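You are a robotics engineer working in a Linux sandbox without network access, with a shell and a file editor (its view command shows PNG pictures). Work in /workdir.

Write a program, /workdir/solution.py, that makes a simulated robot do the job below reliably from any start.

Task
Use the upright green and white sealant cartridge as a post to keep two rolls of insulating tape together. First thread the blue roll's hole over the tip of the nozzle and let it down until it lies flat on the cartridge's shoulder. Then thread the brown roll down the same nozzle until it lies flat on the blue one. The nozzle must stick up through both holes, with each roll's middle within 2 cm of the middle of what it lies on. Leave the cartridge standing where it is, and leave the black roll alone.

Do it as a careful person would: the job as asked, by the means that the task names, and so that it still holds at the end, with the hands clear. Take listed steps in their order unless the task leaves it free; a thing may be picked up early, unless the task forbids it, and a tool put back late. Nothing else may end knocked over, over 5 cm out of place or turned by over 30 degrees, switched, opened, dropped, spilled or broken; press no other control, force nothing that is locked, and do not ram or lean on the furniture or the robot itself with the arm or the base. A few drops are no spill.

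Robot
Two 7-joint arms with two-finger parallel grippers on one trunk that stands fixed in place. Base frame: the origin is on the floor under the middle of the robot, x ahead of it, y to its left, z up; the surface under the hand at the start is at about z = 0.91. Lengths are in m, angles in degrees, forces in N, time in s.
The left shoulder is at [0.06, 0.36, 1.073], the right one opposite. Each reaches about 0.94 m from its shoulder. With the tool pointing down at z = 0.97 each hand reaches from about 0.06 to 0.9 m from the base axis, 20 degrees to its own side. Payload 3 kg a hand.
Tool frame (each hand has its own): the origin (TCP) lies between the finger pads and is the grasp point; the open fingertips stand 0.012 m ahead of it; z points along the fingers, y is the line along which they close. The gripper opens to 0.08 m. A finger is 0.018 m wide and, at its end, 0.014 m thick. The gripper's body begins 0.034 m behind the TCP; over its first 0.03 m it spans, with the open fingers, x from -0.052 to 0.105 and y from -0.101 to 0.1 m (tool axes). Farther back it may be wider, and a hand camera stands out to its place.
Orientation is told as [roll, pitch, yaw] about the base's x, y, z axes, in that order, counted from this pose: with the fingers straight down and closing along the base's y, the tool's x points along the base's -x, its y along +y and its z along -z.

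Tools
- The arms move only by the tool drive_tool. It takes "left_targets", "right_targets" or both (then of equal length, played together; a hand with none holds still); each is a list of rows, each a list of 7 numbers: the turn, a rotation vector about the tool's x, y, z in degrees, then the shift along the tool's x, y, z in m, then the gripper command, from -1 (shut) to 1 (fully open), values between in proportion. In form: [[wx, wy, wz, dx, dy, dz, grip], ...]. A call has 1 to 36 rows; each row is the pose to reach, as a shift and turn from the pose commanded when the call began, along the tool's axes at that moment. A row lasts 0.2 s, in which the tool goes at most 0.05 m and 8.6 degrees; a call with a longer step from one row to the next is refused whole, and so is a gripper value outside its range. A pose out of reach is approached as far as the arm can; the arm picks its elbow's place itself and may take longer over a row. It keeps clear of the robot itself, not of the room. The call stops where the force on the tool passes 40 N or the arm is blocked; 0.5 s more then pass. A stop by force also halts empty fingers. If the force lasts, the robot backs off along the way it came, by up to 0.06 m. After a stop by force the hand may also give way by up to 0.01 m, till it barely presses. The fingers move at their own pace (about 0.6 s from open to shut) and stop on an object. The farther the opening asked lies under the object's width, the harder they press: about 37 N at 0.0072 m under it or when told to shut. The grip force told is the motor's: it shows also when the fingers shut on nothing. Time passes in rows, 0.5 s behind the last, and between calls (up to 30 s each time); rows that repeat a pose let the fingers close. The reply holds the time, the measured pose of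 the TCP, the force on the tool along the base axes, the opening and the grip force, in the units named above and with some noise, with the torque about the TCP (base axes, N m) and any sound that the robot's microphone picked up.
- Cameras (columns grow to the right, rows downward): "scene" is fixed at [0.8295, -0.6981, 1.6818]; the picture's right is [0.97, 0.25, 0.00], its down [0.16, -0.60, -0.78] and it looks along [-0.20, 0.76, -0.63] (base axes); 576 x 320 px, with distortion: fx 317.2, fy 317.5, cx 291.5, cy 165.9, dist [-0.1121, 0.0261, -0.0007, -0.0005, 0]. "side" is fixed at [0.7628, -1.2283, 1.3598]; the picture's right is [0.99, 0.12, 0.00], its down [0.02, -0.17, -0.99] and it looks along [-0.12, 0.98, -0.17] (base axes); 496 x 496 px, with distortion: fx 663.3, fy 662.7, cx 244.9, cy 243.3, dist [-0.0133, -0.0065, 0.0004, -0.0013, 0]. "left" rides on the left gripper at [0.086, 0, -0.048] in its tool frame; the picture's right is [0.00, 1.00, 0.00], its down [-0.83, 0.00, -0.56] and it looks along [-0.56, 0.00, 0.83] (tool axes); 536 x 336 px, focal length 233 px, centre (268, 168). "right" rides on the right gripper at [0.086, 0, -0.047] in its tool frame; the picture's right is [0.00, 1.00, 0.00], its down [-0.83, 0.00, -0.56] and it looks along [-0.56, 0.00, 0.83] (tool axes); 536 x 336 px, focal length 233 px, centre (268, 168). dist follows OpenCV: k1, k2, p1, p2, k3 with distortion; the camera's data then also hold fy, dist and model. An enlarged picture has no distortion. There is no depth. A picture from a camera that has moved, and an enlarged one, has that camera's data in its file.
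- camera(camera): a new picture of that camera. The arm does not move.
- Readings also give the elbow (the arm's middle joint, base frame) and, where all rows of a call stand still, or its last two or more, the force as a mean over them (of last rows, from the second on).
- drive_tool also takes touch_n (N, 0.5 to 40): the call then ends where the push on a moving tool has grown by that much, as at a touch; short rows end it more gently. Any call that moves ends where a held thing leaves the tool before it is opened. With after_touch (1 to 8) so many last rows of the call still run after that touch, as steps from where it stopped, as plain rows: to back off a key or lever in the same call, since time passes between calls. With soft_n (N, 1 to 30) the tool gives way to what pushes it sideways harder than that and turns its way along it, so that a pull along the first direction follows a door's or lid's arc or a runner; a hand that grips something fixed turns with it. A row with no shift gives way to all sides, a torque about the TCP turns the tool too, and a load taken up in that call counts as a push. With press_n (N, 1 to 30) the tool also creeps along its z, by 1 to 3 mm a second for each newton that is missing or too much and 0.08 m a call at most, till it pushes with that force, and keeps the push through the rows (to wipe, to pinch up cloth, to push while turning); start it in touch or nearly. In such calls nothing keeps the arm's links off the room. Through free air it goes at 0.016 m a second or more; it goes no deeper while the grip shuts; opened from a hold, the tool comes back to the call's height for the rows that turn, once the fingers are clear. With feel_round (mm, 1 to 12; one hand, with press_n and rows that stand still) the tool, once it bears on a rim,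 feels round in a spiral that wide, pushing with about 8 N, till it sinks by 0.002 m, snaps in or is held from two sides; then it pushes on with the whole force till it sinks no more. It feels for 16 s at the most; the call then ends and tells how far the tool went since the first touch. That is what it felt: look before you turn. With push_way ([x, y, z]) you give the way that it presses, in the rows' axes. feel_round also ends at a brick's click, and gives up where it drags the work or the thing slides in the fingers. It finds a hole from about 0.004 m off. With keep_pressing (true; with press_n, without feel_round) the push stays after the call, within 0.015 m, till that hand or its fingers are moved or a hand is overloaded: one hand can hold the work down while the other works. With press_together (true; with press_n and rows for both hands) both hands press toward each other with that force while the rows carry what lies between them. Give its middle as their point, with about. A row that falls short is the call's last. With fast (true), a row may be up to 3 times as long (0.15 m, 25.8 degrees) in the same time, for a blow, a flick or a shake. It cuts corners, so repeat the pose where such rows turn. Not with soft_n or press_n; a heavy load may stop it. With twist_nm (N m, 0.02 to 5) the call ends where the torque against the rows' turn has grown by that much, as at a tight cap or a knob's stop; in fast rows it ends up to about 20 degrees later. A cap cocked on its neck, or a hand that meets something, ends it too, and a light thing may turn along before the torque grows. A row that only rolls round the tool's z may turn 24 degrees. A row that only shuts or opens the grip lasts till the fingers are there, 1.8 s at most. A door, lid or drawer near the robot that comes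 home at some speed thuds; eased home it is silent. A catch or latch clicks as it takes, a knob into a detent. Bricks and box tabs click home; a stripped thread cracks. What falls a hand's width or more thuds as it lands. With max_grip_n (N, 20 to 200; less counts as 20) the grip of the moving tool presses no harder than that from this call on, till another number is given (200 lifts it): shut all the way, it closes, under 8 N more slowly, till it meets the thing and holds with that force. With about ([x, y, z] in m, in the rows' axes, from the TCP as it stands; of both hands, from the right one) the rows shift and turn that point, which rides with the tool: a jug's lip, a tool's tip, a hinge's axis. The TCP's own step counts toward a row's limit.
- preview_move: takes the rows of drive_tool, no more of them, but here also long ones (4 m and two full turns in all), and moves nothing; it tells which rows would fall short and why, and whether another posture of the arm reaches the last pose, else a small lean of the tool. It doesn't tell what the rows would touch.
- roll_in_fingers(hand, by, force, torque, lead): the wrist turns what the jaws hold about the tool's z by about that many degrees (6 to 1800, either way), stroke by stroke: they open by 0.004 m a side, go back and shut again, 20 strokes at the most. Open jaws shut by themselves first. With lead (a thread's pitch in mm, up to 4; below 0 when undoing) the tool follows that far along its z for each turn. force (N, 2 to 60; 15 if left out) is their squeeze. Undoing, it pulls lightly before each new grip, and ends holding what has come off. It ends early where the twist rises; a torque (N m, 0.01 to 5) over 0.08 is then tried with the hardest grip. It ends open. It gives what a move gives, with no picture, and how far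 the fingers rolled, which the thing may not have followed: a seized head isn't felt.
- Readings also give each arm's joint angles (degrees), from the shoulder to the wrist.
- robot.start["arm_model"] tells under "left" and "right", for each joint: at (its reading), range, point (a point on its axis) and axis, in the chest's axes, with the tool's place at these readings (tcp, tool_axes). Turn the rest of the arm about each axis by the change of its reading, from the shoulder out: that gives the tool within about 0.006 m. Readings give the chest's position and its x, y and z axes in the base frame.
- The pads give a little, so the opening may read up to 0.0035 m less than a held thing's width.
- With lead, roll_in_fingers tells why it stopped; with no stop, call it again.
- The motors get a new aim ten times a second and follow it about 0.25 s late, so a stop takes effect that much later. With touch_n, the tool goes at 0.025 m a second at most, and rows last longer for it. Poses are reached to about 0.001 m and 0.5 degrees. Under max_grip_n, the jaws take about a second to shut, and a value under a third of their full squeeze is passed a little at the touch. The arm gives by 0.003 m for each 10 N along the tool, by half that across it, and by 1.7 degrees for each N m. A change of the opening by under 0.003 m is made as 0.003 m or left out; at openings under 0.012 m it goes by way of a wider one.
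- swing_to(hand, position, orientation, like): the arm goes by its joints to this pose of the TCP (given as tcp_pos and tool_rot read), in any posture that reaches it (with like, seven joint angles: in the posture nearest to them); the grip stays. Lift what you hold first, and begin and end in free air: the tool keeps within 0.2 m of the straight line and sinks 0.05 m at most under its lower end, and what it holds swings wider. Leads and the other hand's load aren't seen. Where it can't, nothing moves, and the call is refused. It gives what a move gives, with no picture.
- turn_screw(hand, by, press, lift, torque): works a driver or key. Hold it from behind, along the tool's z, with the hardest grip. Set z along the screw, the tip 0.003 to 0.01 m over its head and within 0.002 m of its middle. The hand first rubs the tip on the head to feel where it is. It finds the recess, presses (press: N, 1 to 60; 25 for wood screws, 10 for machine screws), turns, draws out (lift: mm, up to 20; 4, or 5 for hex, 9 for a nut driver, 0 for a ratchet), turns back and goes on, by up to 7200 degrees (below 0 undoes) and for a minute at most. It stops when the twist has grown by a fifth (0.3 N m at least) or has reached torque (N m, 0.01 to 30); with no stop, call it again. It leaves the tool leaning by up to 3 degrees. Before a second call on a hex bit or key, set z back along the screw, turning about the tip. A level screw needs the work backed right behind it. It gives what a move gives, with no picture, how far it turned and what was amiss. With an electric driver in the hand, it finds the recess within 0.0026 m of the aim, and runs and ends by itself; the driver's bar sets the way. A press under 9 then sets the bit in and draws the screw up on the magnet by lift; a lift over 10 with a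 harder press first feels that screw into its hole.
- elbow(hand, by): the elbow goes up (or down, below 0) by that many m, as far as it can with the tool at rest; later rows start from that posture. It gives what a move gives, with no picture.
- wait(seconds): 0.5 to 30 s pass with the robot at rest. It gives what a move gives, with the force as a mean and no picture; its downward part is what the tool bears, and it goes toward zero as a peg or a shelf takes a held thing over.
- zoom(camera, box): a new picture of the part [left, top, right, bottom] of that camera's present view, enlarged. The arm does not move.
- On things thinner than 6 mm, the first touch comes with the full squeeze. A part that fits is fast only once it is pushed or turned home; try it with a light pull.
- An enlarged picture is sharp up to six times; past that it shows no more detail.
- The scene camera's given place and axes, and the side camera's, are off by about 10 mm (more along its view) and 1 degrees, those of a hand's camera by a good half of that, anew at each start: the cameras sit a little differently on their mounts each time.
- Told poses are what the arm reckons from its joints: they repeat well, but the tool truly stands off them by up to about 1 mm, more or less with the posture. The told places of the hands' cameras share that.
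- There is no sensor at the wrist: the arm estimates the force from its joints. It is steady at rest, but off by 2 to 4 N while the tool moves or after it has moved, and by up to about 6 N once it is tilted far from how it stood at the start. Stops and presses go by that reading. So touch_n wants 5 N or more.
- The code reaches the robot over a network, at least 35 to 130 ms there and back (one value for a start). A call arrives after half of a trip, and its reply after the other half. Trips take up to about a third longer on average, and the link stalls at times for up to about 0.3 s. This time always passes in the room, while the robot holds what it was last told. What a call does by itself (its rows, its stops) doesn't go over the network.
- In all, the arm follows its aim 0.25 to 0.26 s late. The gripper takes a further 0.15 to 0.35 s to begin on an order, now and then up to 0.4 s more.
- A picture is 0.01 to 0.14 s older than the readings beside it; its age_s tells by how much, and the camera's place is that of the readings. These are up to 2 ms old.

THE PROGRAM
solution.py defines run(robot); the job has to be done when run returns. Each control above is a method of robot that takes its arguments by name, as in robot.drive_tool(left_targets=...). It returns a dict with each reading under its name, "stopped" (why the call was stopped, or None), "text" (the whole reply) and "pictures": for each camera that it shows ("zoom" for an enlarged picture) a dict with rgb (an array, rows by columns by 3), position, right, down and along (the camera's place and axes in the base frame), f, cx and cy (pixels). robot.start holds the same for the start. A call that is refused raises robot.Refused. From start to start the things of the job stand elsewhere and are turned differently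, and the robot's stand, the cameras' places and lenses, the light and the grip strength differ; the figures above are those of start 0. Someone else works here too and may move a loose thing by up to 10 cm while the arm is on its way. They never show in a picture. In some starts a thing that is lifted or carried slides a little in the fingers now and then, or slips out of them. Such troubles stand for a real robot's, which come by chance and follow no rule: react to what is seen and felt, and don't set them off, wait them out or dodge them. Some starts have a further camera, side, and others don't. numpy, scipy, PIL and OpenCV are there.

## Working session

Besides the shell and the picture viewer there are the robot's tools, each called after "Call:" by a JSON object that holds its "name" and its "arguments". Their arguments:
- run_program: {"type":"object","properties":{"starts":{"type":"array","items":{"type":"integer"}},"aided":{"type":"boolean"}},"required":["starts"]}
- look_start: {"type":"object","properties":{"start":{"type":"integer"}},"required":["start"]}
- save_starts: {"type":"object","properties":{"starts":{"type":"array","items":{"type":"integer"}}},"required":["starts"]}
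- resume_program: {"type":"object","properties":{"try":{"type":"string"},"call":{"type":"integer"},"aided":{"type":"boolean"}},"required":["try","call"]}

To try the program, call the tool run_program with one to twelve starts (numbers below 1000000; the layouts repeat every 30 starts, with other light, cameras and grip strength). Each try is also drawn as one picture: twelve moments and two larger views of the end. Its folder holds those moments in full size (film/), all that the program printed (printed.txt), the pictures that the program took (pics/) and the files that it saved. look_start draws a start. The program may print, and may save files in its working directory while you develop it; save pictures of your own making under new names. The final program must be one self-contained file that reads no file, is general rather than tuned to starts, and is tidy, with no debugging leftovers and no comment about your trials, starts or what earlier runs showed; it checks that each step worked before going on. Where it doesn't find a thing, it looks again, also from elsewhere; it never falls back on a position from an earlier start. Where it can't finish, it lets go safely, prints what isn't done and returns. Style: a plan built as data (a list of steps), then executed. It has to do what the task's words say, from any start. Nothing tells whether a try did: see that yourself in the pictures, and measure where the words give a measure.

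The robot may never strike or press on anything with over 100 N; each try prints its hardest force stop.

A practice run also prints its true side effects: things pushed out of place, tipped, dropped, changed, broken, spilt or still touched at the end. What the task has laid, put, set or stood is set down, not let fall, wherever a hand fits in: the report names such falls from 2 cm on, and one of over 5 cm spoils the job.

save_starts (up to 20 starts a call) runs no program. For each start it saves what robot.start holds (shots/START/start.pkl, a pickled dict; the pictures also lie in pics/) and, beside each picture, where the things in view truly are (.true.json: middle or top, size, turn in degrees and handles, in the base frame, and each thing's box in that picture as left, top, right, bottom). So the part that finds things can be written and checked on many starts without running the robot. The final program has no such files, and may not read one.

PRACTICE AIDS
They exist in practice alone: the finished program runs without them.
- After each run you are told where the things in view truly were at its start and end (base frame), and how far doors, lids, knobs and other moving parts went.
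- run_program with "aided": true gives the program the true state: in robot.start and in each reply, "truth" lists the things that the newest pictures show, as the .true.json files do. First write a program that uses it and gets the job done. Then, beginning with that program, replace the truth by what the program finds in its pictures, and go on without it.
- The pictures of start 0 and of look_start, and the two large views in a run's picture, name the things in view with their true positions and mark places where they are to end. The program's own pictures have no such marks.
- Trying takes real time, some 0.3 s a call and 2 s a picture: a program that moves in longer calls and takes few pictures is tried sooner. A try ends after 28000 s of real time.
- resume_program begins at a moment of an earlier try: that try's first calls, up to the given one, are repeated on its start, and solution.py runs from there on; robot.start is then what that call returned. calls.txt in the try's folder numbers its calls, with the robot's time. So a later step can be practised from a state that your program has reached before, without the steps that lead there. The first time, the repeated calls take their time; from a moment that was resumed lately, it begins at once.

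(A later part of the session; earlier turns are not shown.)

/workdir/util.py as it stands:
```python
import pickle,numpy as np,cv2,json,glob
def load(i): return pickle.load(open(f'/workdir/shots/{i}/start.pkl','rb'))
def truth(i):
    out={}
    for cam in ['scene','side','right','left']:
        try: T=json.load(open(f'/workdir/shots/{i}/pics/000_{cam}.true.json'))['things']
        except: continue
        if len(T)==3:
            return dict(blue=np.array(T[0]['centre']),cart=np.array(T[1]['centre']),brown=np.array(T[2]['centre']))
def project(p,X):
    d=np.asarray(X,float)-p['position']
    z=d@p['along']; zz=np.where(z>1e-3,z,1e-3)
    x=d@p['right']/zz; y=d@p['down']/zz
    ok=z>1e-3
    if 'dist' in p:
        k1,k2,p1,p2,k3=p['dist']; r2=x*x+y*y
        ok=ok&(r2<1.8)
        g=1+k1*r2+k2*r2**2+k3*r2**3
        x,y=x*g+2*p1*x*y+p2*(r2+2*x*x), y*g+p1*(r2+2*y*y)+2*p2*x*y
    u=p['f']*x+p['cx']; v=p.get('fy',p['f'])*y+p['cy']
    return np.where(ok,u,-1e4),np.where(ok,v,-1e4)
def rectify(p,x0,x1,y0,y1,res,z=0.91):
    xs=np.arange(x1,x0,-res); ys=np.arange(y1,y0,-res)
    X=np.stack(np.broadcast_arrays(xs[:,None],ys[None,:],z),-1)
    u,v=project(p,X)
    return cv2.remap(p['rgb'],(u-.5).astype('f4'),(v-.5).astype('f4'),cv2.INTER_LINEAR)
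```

```bash
cd /workdir && cat src/p3_vision.py
```

```text
# ------------------------------------------------------------------------------------------------ seeing

# Weights of the logarithmic red, green and blue.
LIGHT, GREEN, BLUE, TAN = np.array([[1 / 3] * 3, [-0.5, 1, -0.5], [-1, 0, 1], [0.7, 0.5, -0.2]])
ROLL_HUES = {"blue": np.array([-0.6, -0.6, 0.9]), "brown": np.array([0.9, -0.7, -0.5]), "black": -0.9 * LIGHT}

Fit = namedtuple("Fit", "values share")
LEAST_SHARE = 0.5
by_share, by_cost = attrgetter("share"), attrgetter("cost")


class View:
    """A picture in logarithmic colours, with the camera that took it and the hand that carries the camera."""

    def __init__(self, picture, tool=None, mount=np.zeros(6)):
        self.log = cv2.GaussianBlur(np.log(picture["rgb"].astype(np.float32) + 16), (0, 0), 0.7)
        told_axes = np.array([picture[key] for key in ("right", "down", "along")], float).T
        self.eye = picture["position"] + told_axes @ mount[:3]
        self.axes = told_axes @ turned(mount[3:])
        self.focal = np.array([picture["f"], picture.get("fy", picture["f"])])
        self.centre = np.array([picture["cx"], picture["cy"]]) - 0.5
        self.dist = picture.get("dist")
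        self.tool, self.cartridge, self.screening_rolls = tool, None, []

    def project(self, points):
        local = (points - self.eye) @ self.axes
        ahead = local[..., 2:] > 0.01
        xy = local[..., :2] / np.where(ahead, local[..., 2:], 1)
        if self.dist is not None:
            k1, k2, p1, p2, k3 = self.dist
            r2, cross = dot(xy, xy), 2 * xy[..., :1] * xy[..., 1:]
            ahead = ahead & (r2 < 2)
            xy = xy * (1 + r2 * (k1 + r2 * (k2 + r2 * k3))) + cross * [p1, p2] + (r2 + 2 * xy ** 2) * [p2, p1]
        return np.where(ahead, xy * self.focal + self.centre, -1e3)

    def inside(self, pixels):
        return ((pixels > 2) & (pixels < np.array(self.log.shape[1::-1]) - 3)).all(-1)

    def colours(self, pixels):
        flat = np.clip(pixels, -1e3, 1e4).reshape(-1, 2).astype(np.float32)
        padded = np.resize(flat, (-(-len(flat) // 256), 256, 2))
        values = cv2.remap(self.log, padded, None, cv2.INTER_LINEAR, borderMode=cv2.BORDER_REPLICATE)
        return values.reshape(-1, 3)[:len(flat)].reshape(*pixels.shape[:-1], 3)

    def sample(self, points):
        """The colours at these points of the room; nan outside the picture."""
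        pixels = self.project(points)
        return np.where(self.inside(pixels)[..., None], self.colours(pixels), np.nan)

    def normals(self, points, tangent, side):
        """The pixels of points on edges, and the direction across each edge toward its side."""
        pixels = self.project(points)
        normal = unit(self.project(points + 1e-4 * tangent) - pixels)[:, ::-1] * [1, -1]
        return pixels, normal * np.sign(dot(self.project(points + 1e-4 * side) - pixels, normal))

    def sees(self, points):
        """Which points lie in the picture, and not behind a roll, the cartridge or the camera's own fingers."""
        seen = self.inside(self.project(points))
        for middle, up in self.screening_rolls:
            for level in (-ROLL_H / 2, 0, ROLL_H / 2):
                share = ((middle - self.eye) @ up + level) / np.minimum((points - self.eye) @ up, -1e-6)
                radius = np.linalg.norm(np.cross(self.eye + share[..., None] * (points - self.eye) - middle, up), axis=-1)
                seen &= ~((share > 0) & (share < 1) & (radius > HOLE_R - 0.001) & (radius < ROLL_R + 0.002))
        if self.cartridge is not None:
            rays = (points - self.eye)[..., None, :] * np.linspace(0.3, 0.98, 70)[:, None] + self.eye
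            within = np.linalg.norm((rays - self.cartridge)[..., :2], axis=-1) < TUBE_R - 0.003
            seen &= ~(within & (rays[..., 2] < SHOULDER_Z - 0.005)).any(-1)
        if self.tool is not None:
            position, axes, width = self.tool
            eye, local = (self.eye - position) @ axes, (points - position) @ axes
            for x in (0.0105, 0.0, -0.0105):
                share = (x - eye[0]) / np.minimum(local[..., 0] - eye[0], -1e-6)
                hit = eye + share[..., None] * (local - eye)
                aside, z = np.abs(hit[..., 1]) - width / 2, hit[..., 2]
                thickness = 0.0155 + np.clip(-0.006 - z, 0, 0.016)
                seen &= ~((share < 1) & (z < 0.0135) & (aside > -0.001) & (aside < thickness))
        return seen


class Outline:
    """Points on a thing's edges: each has a tangent, a side, and the change of colour toward that side."""

    def __init__(self):
        self.parts = []

    def add(self, points, tangent, side, change, shown=True, thin_line=False):
        count = len(points)
        self.parts.append([points] + [np.broadcast_to(v, (count, 3)) for v in (tangent, side, change)]
                          + [np.broadcast_to(v, count) for v in (shown, thin_line)])
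        return self

    def edge(self, start, end, count, side, change, shown=True):
        return self.add(np.linspace(start, end, count), unit(np.subtract(end, start)), side, change, shown)

    def arrays(self):
        return [np.concatenate(column) for column in zip(*self.parts)]


def fit_outline(view, outline_of, guess, spread, reaches, faintest=0.06):
    """Moves a model's values until its outline lies on the picture's edges, sought so many pixels far.

    Gives the values, and the share of the outline in view that lies on an edge.
    """
    guess, spread = np.array(guess, float), np.array(spread, float)
    values, share = guess, 0.0
    for reach in reaches:
        *columns, shown, thin_line = outline_of(values).arrays()
        use = shown & view.sees(columns[0])
        if use.sum() < 28:
            return Fit(values, 0.0)
        points, tangent, side, change = (column[use] for column in columns)
        pixels, normal = view.normals(points, tangent, side)
        steps = np.arange(-reach - 2, reach + 2.1, 0.5)
        profile = (view.colours(pixels[:, None] + steps[:, None] * normal[:, None]) * change[:, None]).sum(-1)
        flanks = profile[:, :-8], profile[:, 8:]
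        ridge = profile[:, 4:-4] - np.maximum(*flanks) / 2 - sum(flanks) / 4
        response = np.where(thin_line[use, None], ridge, profile[:, 6:-2] - profile[:, 2:-6])
        steps = steps[4:-4]
        peak = (response * np.exp(-0.5 * (steps / reach) ** 2))[:, 1:-1].argmax(1) + 1
        before, top, after = (response[np.arange(len(peak)), peak + k] for k in (-1, 0, 1))
        between = 0.25 * (after - before) / np.maximum(2 * top - before - after, 1e-6)
        offset, strength = steps[peak] + np.clip(between, -0.5, 0.5), np.clip(top / faintest - 0.5, 0, 1)
        slope = np.hstack([dot(view.project(outline_of(values + nudge).arrays()[0][use]) - pixels, normal)
                           for nudge in 0.01 * np.diag(spread)]) / 0.01
        move = np.zeros(len(values))
        for scale in np.geomspace(reach, max(0.5, reach / 6), 6):
            weighted = slope.T * strength / (1 + ((offset - slope @ move) / scale) ** 2) ** 2 / 2
            move = np.linalg.solve(weighted @ slope + np.eye(len(values)),
                                   weighted @ offset + (guess - values) / spread)
        values = values + move * spread
        share = float(np.mean((np.abs(offset - slope @ move) < 1.2) & (top > faintest)))
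    return Fit(values, share)


def pad_outline(width):
    """The edges of the two dark finger pads as the hand's camera sees them, in tool axes."""
    half, thick, root, back, tip = 0.00875, 0.0094, 0.0087, -0.0055, 0.0097
    outline = Outline()
    for s in (1, -1):
        y = s * width / 2
        (outline
         .edge((half, y + s * thick, back + 0.001), (half, y + s * thick, tip - 0.002), 12, (0, s, 0), LIGHT)
         .edge((half - 0.003, y + s * root, back), (0.002 - half, y + s * root, back), 10, (0, s, 0), LIGHT)
         .edge((half - 0.0003, y + s * 0.001, tip), (half - 0.0003, y + s * 0.008, tip), 8, (0, 0, 1), LIGHT)
         .edge((-half, y + s * 0.001, back), (-half, y + s * 0.007, back), 8, (0, 0, -1), LIGHT)
         .edge((-half, y, back + 0.0005), (-half, y, back + 0.005), 5, (0, -s, 0), LIGHT))
    return outline


def fit_mount(picture, tool, guess=None):
    """How a hand's camera truly sits, as shift and turn in its own axes, from where it shows the pads."""
    view, (position, axes, width) = View(picture), tool
    points, tangent, side, change, _, _ = pad_outline(width).arrays()
    points, tangent, side = position + points @ axes.T, tangent @ axes.T, side @ axes.T
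    if guess is None:
        shifts = np.mgrid[-12:13, -12:13, -22:23:2].reshape(3, -1).T / 1000
        pixels, normal = view.project(points - (shifts @ view.axes.T)[:, None]), view.normals(points, tangent, side)[1]
        contrast = (view.colours(pixels + 2.5 * normal) - view.colours(pixels - 2.5 * normal)) @ LIGHT
        guess = shifts[np.clip(contrast, -0.2, 0.7).sum(1).argmax()]

    def outline_of(values):
        local = ((points - view.eye) @ view.axes - values[:3]) @ turned([0, 0, values[3]])
        return Outline().add(view.eye + local @ view.axes.T, tangent, side, change)

    values, share = fit_outline(view, outline_of, [*guess[:3], 0], [0.005, 0.005, 0.005, 0.008], (6, 4, 3, 2), 0.12)
    return Fit(np.insert(values, 3, [0, 0]), share)


def search_corner(views, near):
    """The corner whose panel, back wall and sink edges best match the pictures, round a point on the counter."""
    cell, best, found = 0.008, -np.inf, None
    u, v = np.mgrid[-0.72:0.72:cell, -0.8:0.6:cell]

    def edge(grid, axis, length, full, middle):
        step = np.nan_to_num(np.roll(grid, -1, axis) - np.roll(grid, 1, axis))
        run = uniform_filter1d(np.clip(step / full, -1, 1), round(length / cell), 1 - axis)
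        return np.roll(maximum_filter1d(run, 3, axis), [-round(m / cell) for m in middle], (0, 1))

    for yaw in np.radians(np.arange(-72, 73, 3)):
        points, score = Corner(*near[:2], yaw).place(u, v), 0
        for view in views:
            colours = view.sample(points)
            light, blue = colours @ LIGHT, colours @ BLUE
            score = (score + 2 * edge(-light, 1, COUNTER_DEPTH, 0.3, (COUNTER_DEPTH / 2, 0))
                     + edge(light, 0, SINK_FROM_PANEL, 0.2, (COUNTER_DEPTH, -SINK_FROM_PANEL / 2))
                     + edge(-blue, 1, 0.48, 0.15, ((SINK_FRONT + SINK_BACK) / 2, -SINK_FROM_PANEL))
                     + edge(blue, 0, 0.4, 0.15, (SINK_FRONT, -SINK_FROM_PANEL - 0.2)))
        score[(u > 0.02) | (u < -COUNTER_DEPTH) | (v < 0) | (v > 0.55)] = -np.inf
        if score.max() > best:
            best, found = score.max(), Corner(*points.reshape(-1, 3)[score.argmax(), :2], yaw)
    return found


def fit_corner(view, corner, first=False):
    """The corner's pose from the feet of the panel and the back wall; at first also from the coarser edges."""
    facing, rim, sink = corner.local(view.eye)[1] < -0.02, COUNTER_Z + 0.002, -SINK_FROM_PANEL

    def outline_of(pose):
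        at, (u, v, _) = Corner(*pose).place, Corner(*pose).axes.T
        return (Outline()
                .edge(at(0.02, -PANEL_SEAM), at(COUNTER_DEPTH - 0.02, -PANEL_SEAM), 110, -v, LIGHT, facing)
                .edge(at(COUNTER_DEPTH, -0.02), at(COUNTER_DEPTH, -0.45), 80, u, LIGHT, facing)
                .edge(at(0, 0, COUNTER_Z + 0.02), at(0, 0, COUNTER_Z + 0.4), 30, -u, LIGHT, facing and first)
                .edge(at(SINK_FRONT + 0.02, sink, rim), at(SINK_BACK - 0.02, sink, rim), 40, -v, BLUE, first)
                .edge(at(SINK_FRONT, sink - 0.03, rim), at(SINK_FRONT, sink - 0.3, rim), 20, u, BLUE, first)
                .edge(at(SINK_BACK, sink - 0.03, rim), at(SINK_BACK, sink - 0.3, rim), 20, -u, BLUE, first))

    spread, reaches = ((0.015, 0.015, 0.03), (7, 5, 3, 2)) if first else ((0.003, 0.003, 0.003), (7, 4, 2))
    return fit_outline(view, outline_of, corner.pose, spread, reaches)


def search_cartridge(views, near=(0.6, 0), reach=(0.55, 1), step=0.008):
    """The foot's place at which the pictures best show the green label between white, and how well they do."""
    x, y = (np.arange(middle - half, middle + half, step) for middle, half in zip(near, reach))
    feet = np.stack(np.meshgrid(x, y, 0.0), -1).reshape(-1, 1, 3)
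    label = np.linspace(LABEL_Z[2] + 0.012, LABEL_Z[3] - 0.012, 6)[:, None] * UP
    white = np.array([LABEL_Z[1:3].mean(), LABEL_Z[2] - 0.012, LABEL_Z[3] + 0.012])[:, None] * UP
    score = 0
    for view in views:
        toward = unit((view.eye - feet) * [1, 1, 0])
        front, aside = feet + TUBE_R * toward, 1.7 * TUBE_R * np.cross(UP, toward)
        on, band, plain, left, right = (
            np.clip(np.nan_to_num(view.sample(points) @ GREEN) / 0.3 - 0.5, 0, 1).mean(1)
            for points in (front + label, front + LABEL_Z[:2].mean() * UP, front + white,
                           feet + aside + label, feet - aside + label))
        score = score + np.maximum(on + 0.3 * band - plain - (left + right) / 2, 0)
    return Fit(feet[score.argmax(), 0, :2], score.max())


def fit_cartridge(view, guess):
    """The place of the cartridge's foot from the edges of its green label and band."""
    ring = circle(72)

    def outline_of(xy):
        foot, outline = np.append(xy, 0), Outline()
        gap = max(apart(view.eye, foot), ROLL_R)
        toward, cosine = (view.eye - foot) * [1, 1, 0] / gap, TUBE_R / gap
        for low, high, count in ((*LABEL_Z[:2], 5), (*LABEL_Z[2:], 24)):
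            for s in (1, -1):
                out = cosine * toward + s * np.sqrt(1 - cosine ** 2) * np.cross(UP, toward)
                flank = foot + TUBE_R * out
                outline.edge(flank + (low + 0.003) * UP, flank + (high - 0.003) * UP, count, -out, GREEN)
        for z, green_side in zip(LABEL_Z[1:], (-UP, UP, -UP)):
            outline.add(foot + TUBE_R * ring + z * UP, np.cross(UP, ring), green_side, GREEN,
                        ring @ toward > cosine + 0.2)
        return outline

    return fit_outline(view, outline_of, guess[:2], (0.01, 0.01), (12, 7, 4, 2))


def fit_nozzle(view, guess):
    """The place of the cartridge from above, by the light foot of its nozzle on the shaded shoulder."""
    ring = circle(60)

    def outline_of(xy):
        foot = np.append(xy, NOZZLE_FOOT_Z)
        behind_cone = ring @ (foot - view.eye) > 0.6 * NOZZLE_R * (view.eye - foot)[2] / (TIP_Z - NOZZLE_FOOT_Z)
        return Outline().add(foot + NOZZLE_R * ring, np.cross(UP, ring), -ring, LIGHT, ~behind_cone)

    starts = guess[:2] + np.mgrid[-8:9, -8:9].reshape(2, -1).T / 1000
    inner, outer = (view.sample(np.insert(starts, 2, NOZZLE_FOOT_Z, 1)[:, None] + (NOZZLE_R + d) * circle(16)) @ LIGHT
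                    for d in (-0.0015, 0.0015))
    start = starts[np.clip(np.nan_to_num(inner - outer), -0.3, 0.3).sum(1).argmax()]
    return fit_outline(view, outline_of, start, (0.003, 0.003), (3, 2))


def roll_outline(view, roll, colour, through=False):
    """A roll's outer edges, the thin light line of its core and, if one sees through it, the hole's lower edge."""
    (middle, up), hue = roll, ROLL_HUES[colour]
    ring, sight = circle(48) @ tipped(UP, up).T, view.eye - middle
    tangent, top, bottom = np.cross(up, ring), middle + ROLL_H / 2 * up, middle - ROLL_H / 2 * up
    facing = ring @ sight > ROLL_R
    return (Outline()
            .add(top + RIM_R * ring, tangent, -ring - 0.3 * up, hue, ~facing | (sight @ up < ROLL_H / 2))
            .add(bottom + RIM_R * ring, tangent, 0.3 * up - ring, hue, facing)
            .add(top + CORE_R * ring, tangent, ring, TAN, unit(sight) @ up > 0.3, thin_line=True)
            .add(bottom + HOLE_R * ring, tangent, -ring, LIGHT, through & (ring @ sight < HOLE_R - 0.008)))


def fit_roll(view, guess, colour, resting=False):
    """A roll's pose near a guess. One that rests keeps its height and tilt."""
    up = guess.up * (1 if guess.up @ (view.eye - guess.middle) > 0 else -1)

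    def roll_of(values):
        return Roll(values[:3], turned(values[3:]) @ up)

    spread = np.array([0.006, 0.006, 0.004, 0.12, 0.12, 0.12]) * ([1, 1, 1e-4, 1e-4, 1e-4, 1] if resting else 1)
    values, share = fit_outline(view, lambda values: roll_outline(view, roll_of(values), colour),
                                [*guess.middle, 0, 0, 0], spread, (9, 6, 3, 2))
    return Fit(roll_of(values), share)


def roll_contrast(view, middles, up):
    """The colours round a roll's face less that of its surroundings, for each of these middles."""
    axes, facing = tipped(UP, up).T, np.clip(2 * dot(unit(view.eye - middles), up), -1, 1)
    faces = (middles + ROLL_H / 2 * facing * up)[..., None, :]
    face = view.sample(faces + np.concatenate([radius * circle(10) for radius in (0.0235, 0.03)]) @ axes)
    around = view.sample(faces + 0.054 * circle(12) @ axes)
    order = np.argsort(-(around @ LIGHT), -1)[..., 3:5, None]
    return np.nan_to_num(face - np.take_along_axis(around, order, -2).mean(-2, keepdims=True))


def roll_colour(contrast):
    """The colour that a roll's contrast with the counter stands for, or None."""
    light, green, blue = (np.median(contrast, 0) @ weights for weights in (LIGHT, GREEN, BLUE))
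    if not (light < -0.2 and green < 0.08):
        return None
    return "blue" if blue > 0.25 else "brown" if blue < -0.135 else "black"


def counter_grid(corner, step):
    return corner.place(*np.mgrid[0:COUNTER_DEPTH - 0.005:step, -0.8:-0.005:step], COUNTER_Z + ROLL_H / 2)


def find_lying_rolls(view, corner):
    """The rolls that a picture shows lying on the counter, as a fit for each colour."""
    grid, found = counter_grid(corner, 0.005), {}
    contrast = roll_contrast(view, grid, UP)
    score = np.clip(np.maximum(-contrast @ LIGHT, contrast @ ROLL_HUES["blue"]) / 0.5, -0.3, 1).mean(-1)
    score += 0.1 * np.clip(-contrast @ LIGHT, 0, 1).mean(-1)
    peaks = (score == maximum_filter(score, 9)) & (score > 0.35)
    for index in np.argsort(-score[peaks])[:10]:
        colour = roll_colour(contrast[peaks][index])
        if colour is not None:
            fit = fit_roll(view, Roll(grid[peaks][index], UP), colour, resting=True)
            if fit.share > max(LEAST_SHARE, found[colour].share if colour in found else 0):
                found[colour] = fit
    return found


def likeness(view, points, colour, corner):
    """From 0 to 1, how much the picture has a roll's colour at these points, against the counter's."""
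    counter = view.sample(corner.place(*np.mgrid[0.03:0.58:0.02, -0.42:-0.02:0.02])).reshape(-1, 3)
    counter = counter[np.isfinite(counter[:, 0])]
    contrast = np.nan_to_num(view.sample(points) - (np.median(counter, 0) if len(counter) else np.nan))
    if colour == "blue":
        return np.clip((contrast @ (BLUE - GREEN) - 0.25) / 0.3, 0, 1)
    return np.clip((contrast @ (-BLUE - GREEN) - 0.1) / 0.15, 0, 1) * np.clip(-(contrast @ LIGHT) / 0.3, 0, 1)


def silhouette_match(view, middles, up, colour, corner):
    """For a roll at each middle, how much more of its colour is within its silhouette than just outside."""
    sight = unit(view.eye - middles)[..., None, :]
    outward = unit(np.cross(sight, circle(12) @ view.axes.T))
    reach = ROLL_R * np.linalg.norm(np.cross(outward, up), axis=-1, keepdims=True) + ROLL_H / 2 * np.abs(dot(outward, up))
    ring = 0.0265 * circle(12) @ tipped(UP, up).T + ROLL_H / 2 * np.clip(2 * dot(sight, up), -1, 1) * up
    inner, outer = likeness(view, middles[..., None, :] + np.stack([ring, (reach + 0.005) * outward]), colour, corner)
    return inner.mean(-1) - outer.mean(-1)


def follow_roll(view, guess, colour, corner):
    """A roll's pose near a guess: lying or standing on the counter, unless the picture clearly says otherwise."""
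    fit = fit_roll(view, guess, colour)
    if not fit.values.on_post():
        middle, up = fit.values
        up = UP if fit.values.tilt() < 45 else unit(up * [1, 1, 0])
        rest = fit_roll(view, Roll(np.append(middle[:2], COUNTER_Z + half_height(up)), up), colour, resting=True)
        fit = rest if rest.share > fit.share - 0.12 else fit
    return fit if silhouette_match(view, *fit.values, colour, corner) > 0.35 else fit._replace(share=0)


def search_roll(view, colour, scene):
    """The best fit of a roll in any pose: on the counter, on another roll, against something or on the nozzle."""
    leans = [(0, 1), (20, 8), (45, 10), (68, 16), (90, 16)]
    ups = np.concatenate([np.sin(np.radians(lean)) * circle(count) + np.cos(np.radians(lean)) * UP
                          for lean, count in leans])
    grid = counter_grid(scene.corner, 0.006).reshape(-1, 3)
    near = likeness(view, grid[:, None] + 0.012 * UP + 0.02 * circle(8), colour, scene.corner).mean(1)
    grid = grid[np.argsort(-near)[:600]]
    post = scene.seat() + np.mgrid[-12:13:4, -12:13:4, 0:17:8].reshape(3, -1).T / 1000
    guesses = []
    for up in ups:
        lifts = [0, ROLL_H] if up[2] == 1 else [half_height(up) - ROLL_H / 2]
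        middles = np.concatenate([grid + lift * UP for lift in lifts] + [post] * int(up[2] > 0.5))
        match = silhouette_match(view, middles, up, colour, scene.corner)
        guesses.append(Fit(Roll(middles[match.argmax()], up), match.max()))
    guesses = sorted(guesses, key=by_share)[-6:]
    return max((follow_roll(view, guess, colour, scene.corner) if match > 0.3 else Fit(guess, 0)
                for guess, match in guesses[::-1]), key=by_share)


def fit_hold(view, hold, colour):
    """How the roll sits in the fingers of the camera's own hand."""

    def outline_of(values):
        return roll_outline(view, Hold(values[3], values[:3]).roll(*view.tool[:2]), colour, through=True)

    values, share = fit_outline(view, outline_of, [*hold.middle, hold.tilt], (0.004, 0.001, 0.004, 5), (14, 8, 4, 2))
    return Fit(Hold(values[3], values[:3]), share)
```

```bash
cd /workdir && cat src/p4_rig.py src/p5_job.py
```

```text
# --------------------------------------------------------------------------------------- working the robot

TOLD_AXES = np.diag([-1.0, 1.0, -1.0])
OPEN, SHUT = 1.0, -1.0
TOUCH_N = 8


class Setback(Exception):
    """A step did not work."""


class Rig:
    """The robot's controls in terms of poses (position, axes) and postures (radians)."""

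    def __init__(self, robot):
        self.robot, self.readings = robot, dict(robot.start)
        self.arms = {hand: Arm(hand) for hand in HANDS}
        self.grips = dict.fromkeys(HANDS, OPEN)
        self.mounts = {}

    def call(self, control, **arguments):
        reply = getattr(self.robot, control)(**arguments)
        self.readings.update(reply)
        return reply

    def pose(self, hand):
        turn = Rotation.from_euler("xyz", self.readings[hand + "_tool_rot"], degrees=True)
        return np.array(self.readings[hand + "_tcp_pos"]), turn.as_matrix() @ TOLD_AXES

    def joints(self, hand):
        return np.radians(self.readings[hand + "_joint angles"])

    def width(self, hand):
        return self.readings[hand + "_width"]

    def holds_roll(self, hand):
        return self.grips[hand] == SHUT and abs(self.width(hand) - (2 * ROLL_R - 0.002)) < 0.006

    def view(self, camera, picture=None):
        """A new picture of a camera, or the given one; a hand's camera is calibrated on its first good one."""
        picture = picture or self.call("camera", camera=camera)["pictures"][camera]
        if camera not in HANDS:
            return View(picture)
        tool = (*self.pose(camera), self.width(camera))
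        if camera not in self.mounts and self.grips[camera] == OPEN:
            mount, share = find_mount(picture, tool)
            if share > 0.6:
                self.mounts[camera] = mount
        return View(picture, tool, self.mounts.get(camera, np.zeros(6)))

    def glide(self, hand, pose, step=0.02, guarded=False):
        """Moves the tool straight to a pose; tells whether it got there without being stopped."""
        while True:
            position, axes = self.pose(hand)
            turn = Rotation.from_matrix(axes.T @ pose[1]).as_rotvec(degrees=True)
            shift = (pose[0] - position) @ axes
            count = int(max(np.linalg.norm(shift) / step, np.linalg.norm(turn) / 5)) + 1
            rows = [[*(np.append(turn, shift) * k / count), self.grips[hand]] for k in range(1, min(count, 36) + 1)]
            options = {"touch_n": TOUCH_N} if guarded else {}
            if self.call("drive_tool", **{hand + "_targets": rows}, **options)["stopped"]:
                return False
            if count <= 36 or np.linalg.norm(self.pose(hand)[0] - position) < step:
                return np.linalg.norm(self.pose(hand)[0] - pose[0]) < 0.004

    def grip(self, hand, command):
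        self.grips[hand] = command
        self.call("drive_tool", **{hand + "_targets": [[0, 0, 0, 0, 0, 0, command]] * 3})

    def swing(self, hand, posture):
        """Moves the joints straight to a posture, in smaller parts where the robot refuses the whole."""
        for share in (1, 0.5, 0.25):
            target = self.joints(hand) + share * (posture - self.joints(hand))
            position, axes = (part[0] for part in self.arms[hand].tool(target))
            orientation = Rotation.from_matrix(axes @ TOLD_AXES).as_euler("xyz", degrees=True)
            try:
                reply = self.call("swing_to", hand=hand, position=position.tolist(),
                                  orientation=orientation.tolist(), like=np.degrees(target).tolist())
            except self.robot.Refused:
                continue
            if reply["stopped"]:
                raise Setback(f"the {hand} arm was stopped on its way")
            return share == 1
        raise Setback(f"the {hand} arm found no way")


# ----------------------------------------------------------------------------------------------- the job

Course = namedtuple("Course", "cost hand hold")
Relay = namedtuple("Relay", "cost hand hold spot")


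class Job:
    """The steps of the job, and what they know: the scene, the working hand, its load and its way out."""

    def __init__(self, robot):
        self.rig, self.scene = Rig(robot), Scene()
        self.hand = HANDS[0]
        self.held = self.hold = self.visit = self.course = self.relay = None
        self.way_out, self.failed_entries = [], []

    # ---- looking

    def observe(self, view):
        """Corrects the scene by a picture, and tells which things it showed."""
        scene, seen, close = self.scene, set(), view.tool is not None
        least_shift = 0 if close else 0.045
        pose, share = fit_corner(view, scene.corner)
        if close and share > 0.4:
            scene.corner = Corner(*pose)
        xy, share = fit_cartridge(view, scene.cartridge, bool(scene.threaded))
        if share < 0.4:
            guess, score = search_cartridge([view], scene.cartridge[:2], (0.13, 0.13), 0.004)
            xy, share = fit_cartridge(view, guess, bool(scene.threaded)) if score > 0.4 else (xy, 0)
        if share >= 0.4:
            seen.add("cartridge")
            if np.linalg.norm(xy - scene.cartridge[:2]) > least_shift:
                scene.cartridge = np.append(xy, COUNTER_Z)
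        view.cartridge = scene.cartridge
        for colour, (middle, _) in find_rolls(view, scene.corner).items():
            if colour != self.held and colour not in scene.threaded:
                seen.add(colour)
                if np.linalg.norm(middle - scene.rolls.get(colour, np.inf)) > least_shift:
                    scene.rolls[colour] = middle
        return seen

    def look(self):
        """Looks with the working hand, at the scene and at the roll that it may hold."""
        view = self.rig.view(self.hand)
        if self.held:
            self.check_load()
            hold, share = fit_hold(view, self.hold, self.held)
            if share < 0.35:
                raise Setback(f"the {self.held} roll does not sit properly in the fingers")
            self.hold = hold
        return self.observe(view)

    def check_load(self):
        if self.held and not self.rig.holds_roll(self.hand):
            colour, self.held = self.held, None
            raise Setback(f"the {colour} roll slipped out of the fingers")

    # ---- moving

    def space(self, hand, handled=None, load=None, alone=False):
        other = next(name for name in HANDS if name != hand)
        other_arm = None if alone else self.rig.arms[other].balls(self.rig.joints(other))
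        return Space(self.rig.arms[hand], self.scene, other_arm, handled, load)

    def travel(self, hand, goal):
        """Swings an arm to a posture along a clear route, in short parts."""
        rig, route = self.rig, None
        load = self.hold if self.held and hand == self.hand else None
        for _ in range(60):
            route = route or self.space(hand, load=load).route(rig.joints(hand), goal, load is not None)
            if not route:
                break
            rest = route[0] - rig.joints(hand)
            parts = int(np.abs(rest / LONGEST_SWING).max()) + 1
            posture = rig.joints(hand) + rest / parts
            whole = rig.swing(hand, posture)
            self.check_load()
            if whole and parts == 1:
                route.pop(0)
                if not route:
                    return
            if whole and np.abs(rig.joints(hand) - posture).max() > 0.15:
                route = None
        raise Setback(f"no clear route for the {hand} arm")

    def park(self, hand):
        """Folds an arm away to its own side, unless it is behind the panel."""
        rig, joints = self.rig, self.rig.joints(hand)
        u, v, _ = self.scene.corner.local(rig.pose(hand)[0])
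        if u > 0 and v > 0:
            return
        postures = np.radians([[turn, -35, 0, 110, 0, 100, 0] for turn in (-50, -70, -90, -30)])
        postures[:, 6] = joints[6]
        gaps = np.minimum(self.space(hand, alone=True).clearance(postures), 0.1)
        if np.abs(postures[gaps.argmax()] - joints).max() > 0.2:
            self.travel(hand, postures[gaps.argmax()])

    def take_turn(self, hand):
        """Makes this the working hand, with the other arm out of its way."""
        self.back_out()
        self.park(next(name for name in HANDS if name != hand))
        self.hand = hand

    def visits(self, hand, hold, middle, choices, handled=None, alone=False):
        return plan_visits(self.space(hand, handled, alone=alone), hold, middle, choices, self.rig.joints(hand),
                           self.failed_entries)

    def enter(self, middle, choices, handled=None):
        """Takes the working hand to the first stop of its best visit to a middle."""
        self.back_out()
        visits = self.visits(self.hand, self.hold, middle, choices, handled)
        if not visits:
            raise Setback(f"the {self.hand} hand cannot get to the place")
        self.visit = visits[0]
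        self.travel(self.hand, self.visit.entry)

    def steer(self, middle, stop, handled=None):
        """The tool's poses from this stop of the visit on, at the best heading from where the arm is now."""
        way = adjust_visit(self.space(self.hand, handled), self.hold, middle, self.visit, stop,
                           self.rig.joints(self.hand))
        if way is None:
            raise Setback("the way on is not clear")
        self.visit, poses = way
        return poses

    def advance(self, pose, step=0.02, guarded=False):
        """Glides on, and keeps the way back."""
        self.way_out.append(self.rig.pose(self.hand))
        arrived = self.rig.glide(self.hand, pose, step, guarded)
        self.check_load()
        if not arrived:
            raise Setback(f"the {self.hand} hand met something on its way")

    def back_out(self, keep=0):
        """Glides back the way that the hand came, all but its first legs."""
        while len(self.way_out) > keep:
            self.rig.glide(self.hand, self.way_out.pop(), 0.015)

    def lower_to(self, pose):
        """Lets the held roll down the last bit, till it is there or touches."""
        position, axes = pose
        self.advance((position + 0.008 * UP, axes), 0.004, guarded=True)
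        self.rig.glide(self.hand, (position + 0.001 * UP, axes), 0.001, guarded=True)

    # ---- handling

    def take(self, colour, hand, hold):
        """Picks a roll off the counter."""
        self.take_turn(hand)
        self.hold = hold
        self.enter(self.scene.rolls[colour], COUNTER_STOPS, colour)
        for stop in (1, 2):
            planned = self.scene.rolls[colour]
            if colour not in self.look() and stop == 2:
                del self.scene.rolls[colour]
                raise Setback(f"the {colour} roll is not where it was")
            if np.linalg.norm(self.scene.rolls[colour] - planned) > 0.035:
                raise Setback(f"the {colour} roll lies elsewhere now")
            poses = self.steer(self.scene.rolls[colour], stop, colour)
            self.advance(poses[0])
        self.advance(poses[1], 0.003, guarded=True)
        self.rig.grip(hand, SHUT)
        if not self.rig.holds_roll(hand):
            raise Setback(f"the fingers did not close on the {colour} roll")
        self.held = colour
        del self.scene.rolls[colour]
        self.back_out(keep=1)
        self.look()

    def put_down(self, spot):
        """Lays the held roll on the counter."""
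        self.enter(spot, COUNTER_STOPS)
        self.look()
        self.advance(self.steer(spot, 1)[0])
        self.look()
        poses = self.steer(spot, 2)
        self.advance(poses[0])
        self.lower_to(poses[1])
        self.rig.grip(self.hand, OPEN)
        self.scene.rolls[self.held], self.held = spot, None
        self.back_out()

    def free_spots(self, colour):
        """Places on the counter for a roll, the roomiest first."""
        scene = self.scene
        u, v = np.mgrid[0.08:0.5:0.06, -0.37:-0.08:0.055].reshape(2, -1)
        spots = scene.corner.place(u, v, COUNTER_Z + ROLL_H / 2)
        others = [middle[:2] for name, middle in scene.rolls.items() if name != colour] + [scene.cartridge[:2]]
        room = cdist(spots[:, :2], others).min(1)
        return [spots[k] for k in np.argsort(-room) if room[k] > 0.09]

    def cost(self, hand, hold, middle, choices, colour):
        visits = self.visits(hand, hold, middle, choices, colour, alone=True)
        return visits[0].cost + 2 * (hand != self.hand) + 1000 * hold.sag() if visits else np.inf

    # ---- the steps of the plan

    def survey(self, _):
        """Finds the cartridge, the furniture and the rolls."""
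        rig, scene, pictures = self.rig, self.scene, self.rig.readings["pictures"]
        views = [rig.view(camera, pictures.get(camera)) for camera in ("scene", *HANDS)]
        xy, score = search_cartridge(views)
        if score < 0.5:
            raise Setback("the cartridge is not to be seen")
        scene.cartridge, scene.corner = np.append(xy, COUNTER_Z), search_corner(views, xy)
        for view in views[1:]:
            pose, share = fit_corner(view, scene.corner, (0.015, 0.015, 0.03), (7, 5, 3, 2))
            if share > 0.35:
                scene.corner = Corner(*pose)
        for view in views[:1] + sorted(views[1:], key=lambda v: -np.linalg.norm(v.eye - scene.cartridge)):
            self.observe(view)

    def find(self, colour):
        """Makes sure that the roll's place is known."""
        if self.held or colour in self.scene.rolls:
            return
        self.observe(self.rig.view("scene"))
        for u, v in LOOKOUTS:
            if colour in self.scene.rolls:
                return
            self.hold = Hold.from_counter(34)
            lookout = self.scene.corner.place(u, v, COUNTER_Z + 0.33)
            stops = [[(0, 0.01, 0), (0, 0, 0)]]
            self.take_turn(min(HANDS, key=lambda hand: self.cost(hand, self.hold, lookout, stops, colour)))
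            if np.isfinite(self.cost(self.hand, self.hold, lookout, stops, colour)):
                self.enter(lookout, stops)
                self.look()
        if colour not in self.scene.rolls:
            raise Setback(f"the {colour} roll is not to be seen")

    def choose(self, colour):
        """Chooses hand and hold for a roll and, if it lies awkwardly, a place to shift it to first."""
        self.relay, scene = None, self.scene
        if self.held:
            return
        seat, middle = scene.seat(), scene.rolls[colour]
        options = [(hand, Hold.from_counter(tilt)) for hand in HANDS for tilt in THREADING_TILTS]
        to_seat = [Course(self.cost(*option, seat, nozzle_stops(seat), colour), *option) for option in options]
        to_roll = [Course(self.cost(*option, middle, COUNTER_STOPS, colour), *option) for option in options]
        self.course = min((a._replace(cost=a.cost + b.cost) for a, b in zip(to_seat, to_roll)), key=by_cost)
        last = min(to_seat, key=by_cost)
        if not np.isfinite(last.cost):
            raise Setback("neither hand can get over the nozzle")
        if self.course.cost < last.cost + RELAY_COST:
            return
        options = [(hand, Hold.from_counter(tilt)) for hand in HANDS for tilt in OTHER_TILTS]
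        to_roll += [Course(self.cost(*option, middle, COUNTER_STOPS, colour), *option) for option in options]
        firsts = [first for first in sorted(to_roll, key=by_cost)[:2] if np.isfinite(first.cost)]
        relays = []
        for spot in self.free_spots(colour)[:14]:
            onward = self.cost(last.hand, last.hold, spot, COUNTER_STOPS, colour)
            relays += [Relay(onward + first.cost + self.cost(first.hand, first.hold, spot, COUNTER_STOPS, colour),
                             first.hand, first.hold, spot) for first in firsts if np.isfinite(onward)]
        relay = min(relays, key=by_cost, default=None)
        if relay and last.cost + relay.cost < self.course.cost:
            self.course, self.relay = last, relay
        elif not np.isfinite(self.course.cost):
            raise Setback(f"neither hand can get at the {colour} roll")

    def shift(self, colour):
        """Moves an awkwardly lying roll to where it can be taken for threading."""
        if self.relay:
            self.take(colour, self.relay.hand, self.relay.hold)
            self.put_down(self.relay.spot)

    def pick(self, colour):
        if not self.held:
            self.take(colour, self.course.hand, self.course.hold)

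    def carry(self, colour):
        """Brings the roll's hole over the nozzle's tip."""
        planned = self.scene.seat()
        self.enter(planned, nozzle_stops(planned))
        if "cartridge" not in self.look():
            raise Setback("the cartridge is not where it was")
        if np.linalg.norm(self.scene.seat() - planned) > 0.03:
            raise Setback("the cartridge stands elsewhere now")
        self.advance(self.steer(self.scene.seat(), 1)[0], 0.01)

    def lower(self, colour):
        """Lets the roll down the nozzle onto its seat, and lets go."""
        self.look()
        self.lower_to(self.steer(self.scene.seat(), 2)[0])
        self.rig.view(self.hand)
        self.rig.grip(self.hand, OPEN)
        self.held = None
        self.rig.view(self.hand)
        del self.way_out[1:]
        self.back_out()

    def inspect(self, colour):
        """Checks that the roll lies flat and centred on its seat."""
        seat = self.scene.seat()
        view = self.rig.view(self.hand)
        values, share = fit_threaded(view, seat, colour)
        print("inspect", (values[:3] - seat) * 1000, np.degrees(values[3:]), share)
        self.scene.threaded.append(colour)
        self.observe(view)

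    def recover(self):
        """Gets the working hand back into free air after a setback."""
        if self.visit is not None:
            self.failed_entries.append(self.visit.entry)
        if not self.held and self.rig.grips[self.hand] != OPEN:
            self.rig.grip(self.hand, OPEN)
        self.back_out()


def by_cost(option):
    return option.cost


Step = namedtuple("Step", "action colour")
ROLL_ACTIONS = (Job.find, Job.choose, Job.shift, Job.pick, Job.carry, Job.lower, Job.inspect)
MOST_SETBACKS = 12


def build_plan():
    return [Step(Job.survey, None)] + [Step(action, colour) for colour in ("blue", "brown") for action in ROLL_ACTIONS]


def run(robot):
    job, plan = Job(robot), build_plan()
    index, setbacks = 0, 0
    while index < len(plan):
        step = plan[index]
        try:
            step.action(job, step.colour)
            index += 1
        except (Setback, robot.Refused) as setback:
            print(f"Setback in step '{step.action.__name__}': {setback}")
            job.recover()
            setbacks += 1
            if setbacks > MOST_SETBACKS:
                print("Not done")
                return
            index = next(k for k, other in enumerate(plan) if other.colour == step.colour)
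    print("Done: both rolls lie on the cartridge.")
```

```bash
cd /workdir && cat src/debug.py build.py b2.sh tl.py
```

```text
# ======== debug wrapper
import pickle,time
np.set_printoptions(precision=1,suppress=True,linewidth=220)
LOG=[]; TR={}
import builtins
_F=open('debug.txt','w')
def dbg(*a): builtins.print(*a,file=_F,flush=True)
def _truth(job):
    T=job.rig.readings.get('truth') or []
    out={'rolls':[(np.array(t['centre']),t['tilt']) for t in T if 'roll of ins' in t['name']]}
    for t in T:
        if 'cartridge' in t['name']: TR['cart']=np.array(t['centre'])
    return out
_call=Rig.call
def call(self,control,**a):
    before={h:self.joints(h) for h in HANDS}
    try: r=_call(self,control,**a)
    except self.robot.Refused as e:
        dbg('   REFUSED',control,np.degrees(before.get(a.get('hand'),0)),np.array(a.get('like',0)),e); raise
    if r.get('stopped'): dbg('   STOP',r['clock'],control,r['stopped'][:110])
    if control=='swing_to':
        d=np.degrees(self.joints(a['hand']))-a['like']
        if np.abs(d).max()>6: dbg('   drift',np.array(a['like']),d)
    if control=='drive_tool':
        h=[k for k in HANDS if k+'_targets' in a][0]; p,R=self.arms[h].tool(self.joints(h))
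        P,_=self.arms[h].follow(before[h],p,R,10); d=np.degrees(self.joints(h)-P[0,-1])
        if np.abs(d).max()>4: dbg('   dls dev',np.degrees(P[0,-1]),d)
    return r
Rig.call=call
_view=Rig.view
def view(self,camera,picture=None):
    picture=picture or self.call('camera',camera=camera)['pictures'][camera]
    v=_view(self,camera,picture); J=self.job
    LOG.append(dict(camera=camera,picture=picture,tool=v.tool,mount=self.mounts.get(camera),truth=self.readings.get('truth'),clock=self.readings['clock'],
        held=J.held,hold=J.hold and tuple(J.hold),step=TR.get('step'),threaded=list(J.scene.threaded),corner=J.scene.corner and J.scene.corner.pose,cartridge=J.scene.cartridge,rolls=dict(J.scene.rolls)))
    return v
Rig.view=view
_init=Job.__init__
def init(self,robot): _init(self,robot); self.rig.job=self
Job.__init__=init
_observe=Job.observe
def observe(self,view):
    seen=_observe(self,view); T=_truth(self); s=self.scene; o=[]
    if 'cartridge' in seen: o+=['cart',(s.cartridge-TR['cart'])[:2]*1000 if 'cart' in TR else s.cartridge[:2]*1000]
    for c in sorted(seen-{'cartridge'}):
        d=min((s.rolls[c]-t for t,_ in T['rolls']),key=np.linalg.norm,default=s.rolls[c])
        o+=[c,d[:2]*1000 if np.linalg.norm(d)<.1 or not T['rolls'] else 'x']
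    if self.held and view.tool:
        p,R,_=view.tool; m=p+R@self.hold.middle
        t=min(T['rolls'],key=lambda t:np.linalg.norm(t[0]-m),default=(m,0))
        o+=['HOLD',self.hold.middle@aim(0,self.hold.tilt).T*1000,'%.1f'%self.hold.tilt,'err',(m-t[0])*1000,'tilt %.1f/%s'%(np.degrees(np.arccos((R@self.hold.roll_axes())[2,2])),t[1])]
    dbg('  pic%d'%(len(LOG)-1),'t=%.0f'%self.rig.readings['clock'],'corner',s.corner.pose*[1000,1000,57.3],*o)
    return seen
Job.observe=observe
_enter=Job.enter
def enter(self,middle,choices,handled=None):
    _enter(self,middle,choices,handled); v=self.visit
    dbg('  enter',self.hand,'tilt %.0f head %.0f cost %.1f'%(self.hold.tilt,v.heading,v.cost),'rank',choices.index(v.stops),np.degrees(v.entry))
Job.enter=enter
def _wrap(f):
    def g(job,c):
        TR['step']=f.__name__; t=time.process_time(); f(job,c)
        if f.__name__=='choose': dbg('choose',c,job.course and ('%.1f'%job.course.cost,job.course.hand,job.course.hold.tilt),job.relay and ('%.1f'%job.relay.cost,job.relay.hand,job.relay.hold.tilt,job.relay.spot*100),'cpu %.1f'%(time.process_time()-t))
    g.__name__=f.__name__; return g
_plan=build_plan
def build_plan(): return [Step(_wrap(s.action),s.colour) for s in _plan()]
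_run=run
def run(robot):
    try: _run(robot)
    finally: pickle.dump(LOG,open('log.pkl','wb'))

def print(*a):
    dbg('>>',*a)
    if not str(a[0]).startswith('inspect'): builtins.print(*a)
_grip=Rig.grip
def grip(self,hand,c):
    _grip(self,hand,c); r=self.readings; dbg('  grip',c,'t=%.1f'%r['clock'],'w %.1f'%(self.width(hand)*1000),'F',r[hand+'_gripper_force'],'z %.1f'%(self.pose(hand)[0][2]*1000),np.array(r[hand+'_contact_force']))
Rig.grip=grip
import sys,glob
parts=sorted(glob.glob('/workdir/src/p[0-9]*.py'))
s=''.join(open(p).read() for p in parts).rstrip()+'\n'
open('/workdir/core.py','w').write(s)
for extra in sys.argv[1:]:
    if extra!='final': s+='\n\n'+open('/workdir/src/'+extra+'.py').read()
if sys.argv[1:]: open('/workdir/solution.py','w').write(s)
cat src/p[0-3]*.py > core2.py
import pickle,glob,numpy as np,sys,os
from core2 import *
import core2
np.set_printoptions(precision=1,suppress=True,linewidth=200)
def logs(pat):
    for f in sorted(glob.glob(f'runs/{pat}/log.pkl')): yield f.split('/')[1],pickle.load(open(f,'rb'))
def true_rolls(e): return [(np.array(t['centre']),t['tilt']) for t in e['truth'] or [] if 'roll of ins' in t['name']]
def true_cart(L): return [np.array(t['centre']) for e in L for t in e['truth'] or [] if 'cartr' in t['name']][0]
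def mounts(L):
    M={}
    for hand in HANDS:
        E=[e for e in L if e['camera']==hand]
        g=fit_mount(E[0]['picture'],E[0]['tool']).values
        M[hand]=np.median([f.values for f in (fit_mount(e['picture'],e['tool'],g) for e in [e for e in E[1:] if e['tool'][2]>.079][:4]) if f.share>.7] or [g],0)
    return M
def view_of(e,M): return View(e['picture'],e['tool'],M.get(e['camera'],np.zeros(6)))
```

```bash
cd /workdir && cat t_plan.py t_hard2.py; sh b2.sh; time python3 t_plan.py 0 6
```

```text
from util import *; from core2 import *
import feas,time,sys
np.set_printoptions(precision=0,suppress=True,linewidth=200)
def scene_of(i):
    T=truth(i); s=Scene(); s.corner=Corner(*feas.room(i).pose); s.cartridge=np.array([*T['cart'][:2],.91])
    s.rolls={k:Roll(np.array([*m[:2],.9195]),UP) for k,m in dict(blue=T['blue'],brown=T['brown'],black=feas.RM[i]['black']).items()}; return s
if __name__=='__main__':
  for i in map(int,sys.argv[1:]):
    s=scene_of(i); st=load(i); t=time.time()
    for col in('blue','brown'):
        line=''; best=None
        for h in HANDS:
            A=Arm(h); q=np.radians(st[h+'_joint angles'])
            for tilt in (42,47,52,56):
                H=Hold.deepest(tilt); sp=Space(A,s,handled=col)
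                a=plan_arrivals(Space(A,s,handled=col,opening=NARROW,reserve=sp.reserve),H,s.seat(),threading_choices(s.seat()))
                b=plan_transfer(sp,H,s.rolls[col],s.seat(),a,q)
                line+=' %s%d:%2s/%2s'%(h[0],tilt,'%.0f'%a.cost[0] if len(a.cost) else '-','%.0f'%b.cost if b else '-')
                if b and (not best or b.cost<best.cost): best=b
        hd=lambda f:np.degrees(np.arctan2(f[1,0],f[0,0]))
        print('%2d %5s'%(i,col),line,'|',best and '%s%d %.0f>%.0f foot %.2f %.2f lean %d'%(best.hand[0],best.hold.tilt,hd(best.frames[0]),hd(best.frames[1]),best.stops[FOOT][0],best.stops[FOOT][1]+s.seat()[2]-.9195,best.stops[-2][2]),'%.0fs'%(time.time()-t),flush=True)
        s.threaded[col]=Roll(s.seat(),UP); del s.rolls[col]
from t_hard import *
for i,gap in((11,.036),(11,.034),(28,None),(2,.030),(22,.030),(7,None)):
  s=scene_true(i,gap); st=load(i)
  for col in('blue','brown'):
    for res in (1,.4):
        line=''; h='right' if i==7 else 'left'; A=Arm(h); q=np.radians(st[h+'_joint angles'])
        for tilt in (52,56,58):
            H=Hold.deepest(tilt); sp=Space(A,s,handled=col,reserve=res)
            a=plan_arrivals(Space(A,s,handled=col,opening=NARROW,reserve=sp.reserve),H,s.seat(),threading_choices(s.seat()))
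            b=plan_transfer(sp,H,s.rolls[col],s.seat(),a,q)
            line+=' %s%d:%2s/%2s'%(h[0],tilt,'%.0f'%a.cost[0] if len(a.cost) else '-','%.0f(lean %d short %.0f)'%(b.cost,b.stops[-2][2],b.stops[-1][0]*1000) if b else '-')
        print(i,gap,col,res,line)
    s.threaded[col]=Roll(s.seat(),UP); del s.rolls[col]
 0  blue  r42:11/30 r47: 7/25 r52: 6/27 r56: 5/33 l42: -/ - l47:29/50 l52:12/34 l56: 9/33 | r47 75>22 foot 0.09 0.04 lean 9 6s
 0 brown  r42:13/25 r47: 7/18 r52: 5/16 r56: 4/23 l42: -/ - l47: -/ - l52:15/41 l56:10/36 | r52 -50>10 foot 0.09 0.04 lean 9 10s
 6  blue  r42: 5/ - r47: 4/ - r52: 4/ - r56: 3/ - l42: 5/ - l47: 4/ - l52: 4/ - l56: 3/ - | None 4s
 6 brown  r42: 4/16 r47: 3/15 r52: 2/14 r56: 2/17 l42: 4/22 l47: 3/31 l52: 2/23 l56: 2/29 | r52 -58>-7 foot 0.09 0.04 lean 0 11s
real	0m21.614s
user	0m16.486s
sys	0m4.355s
```

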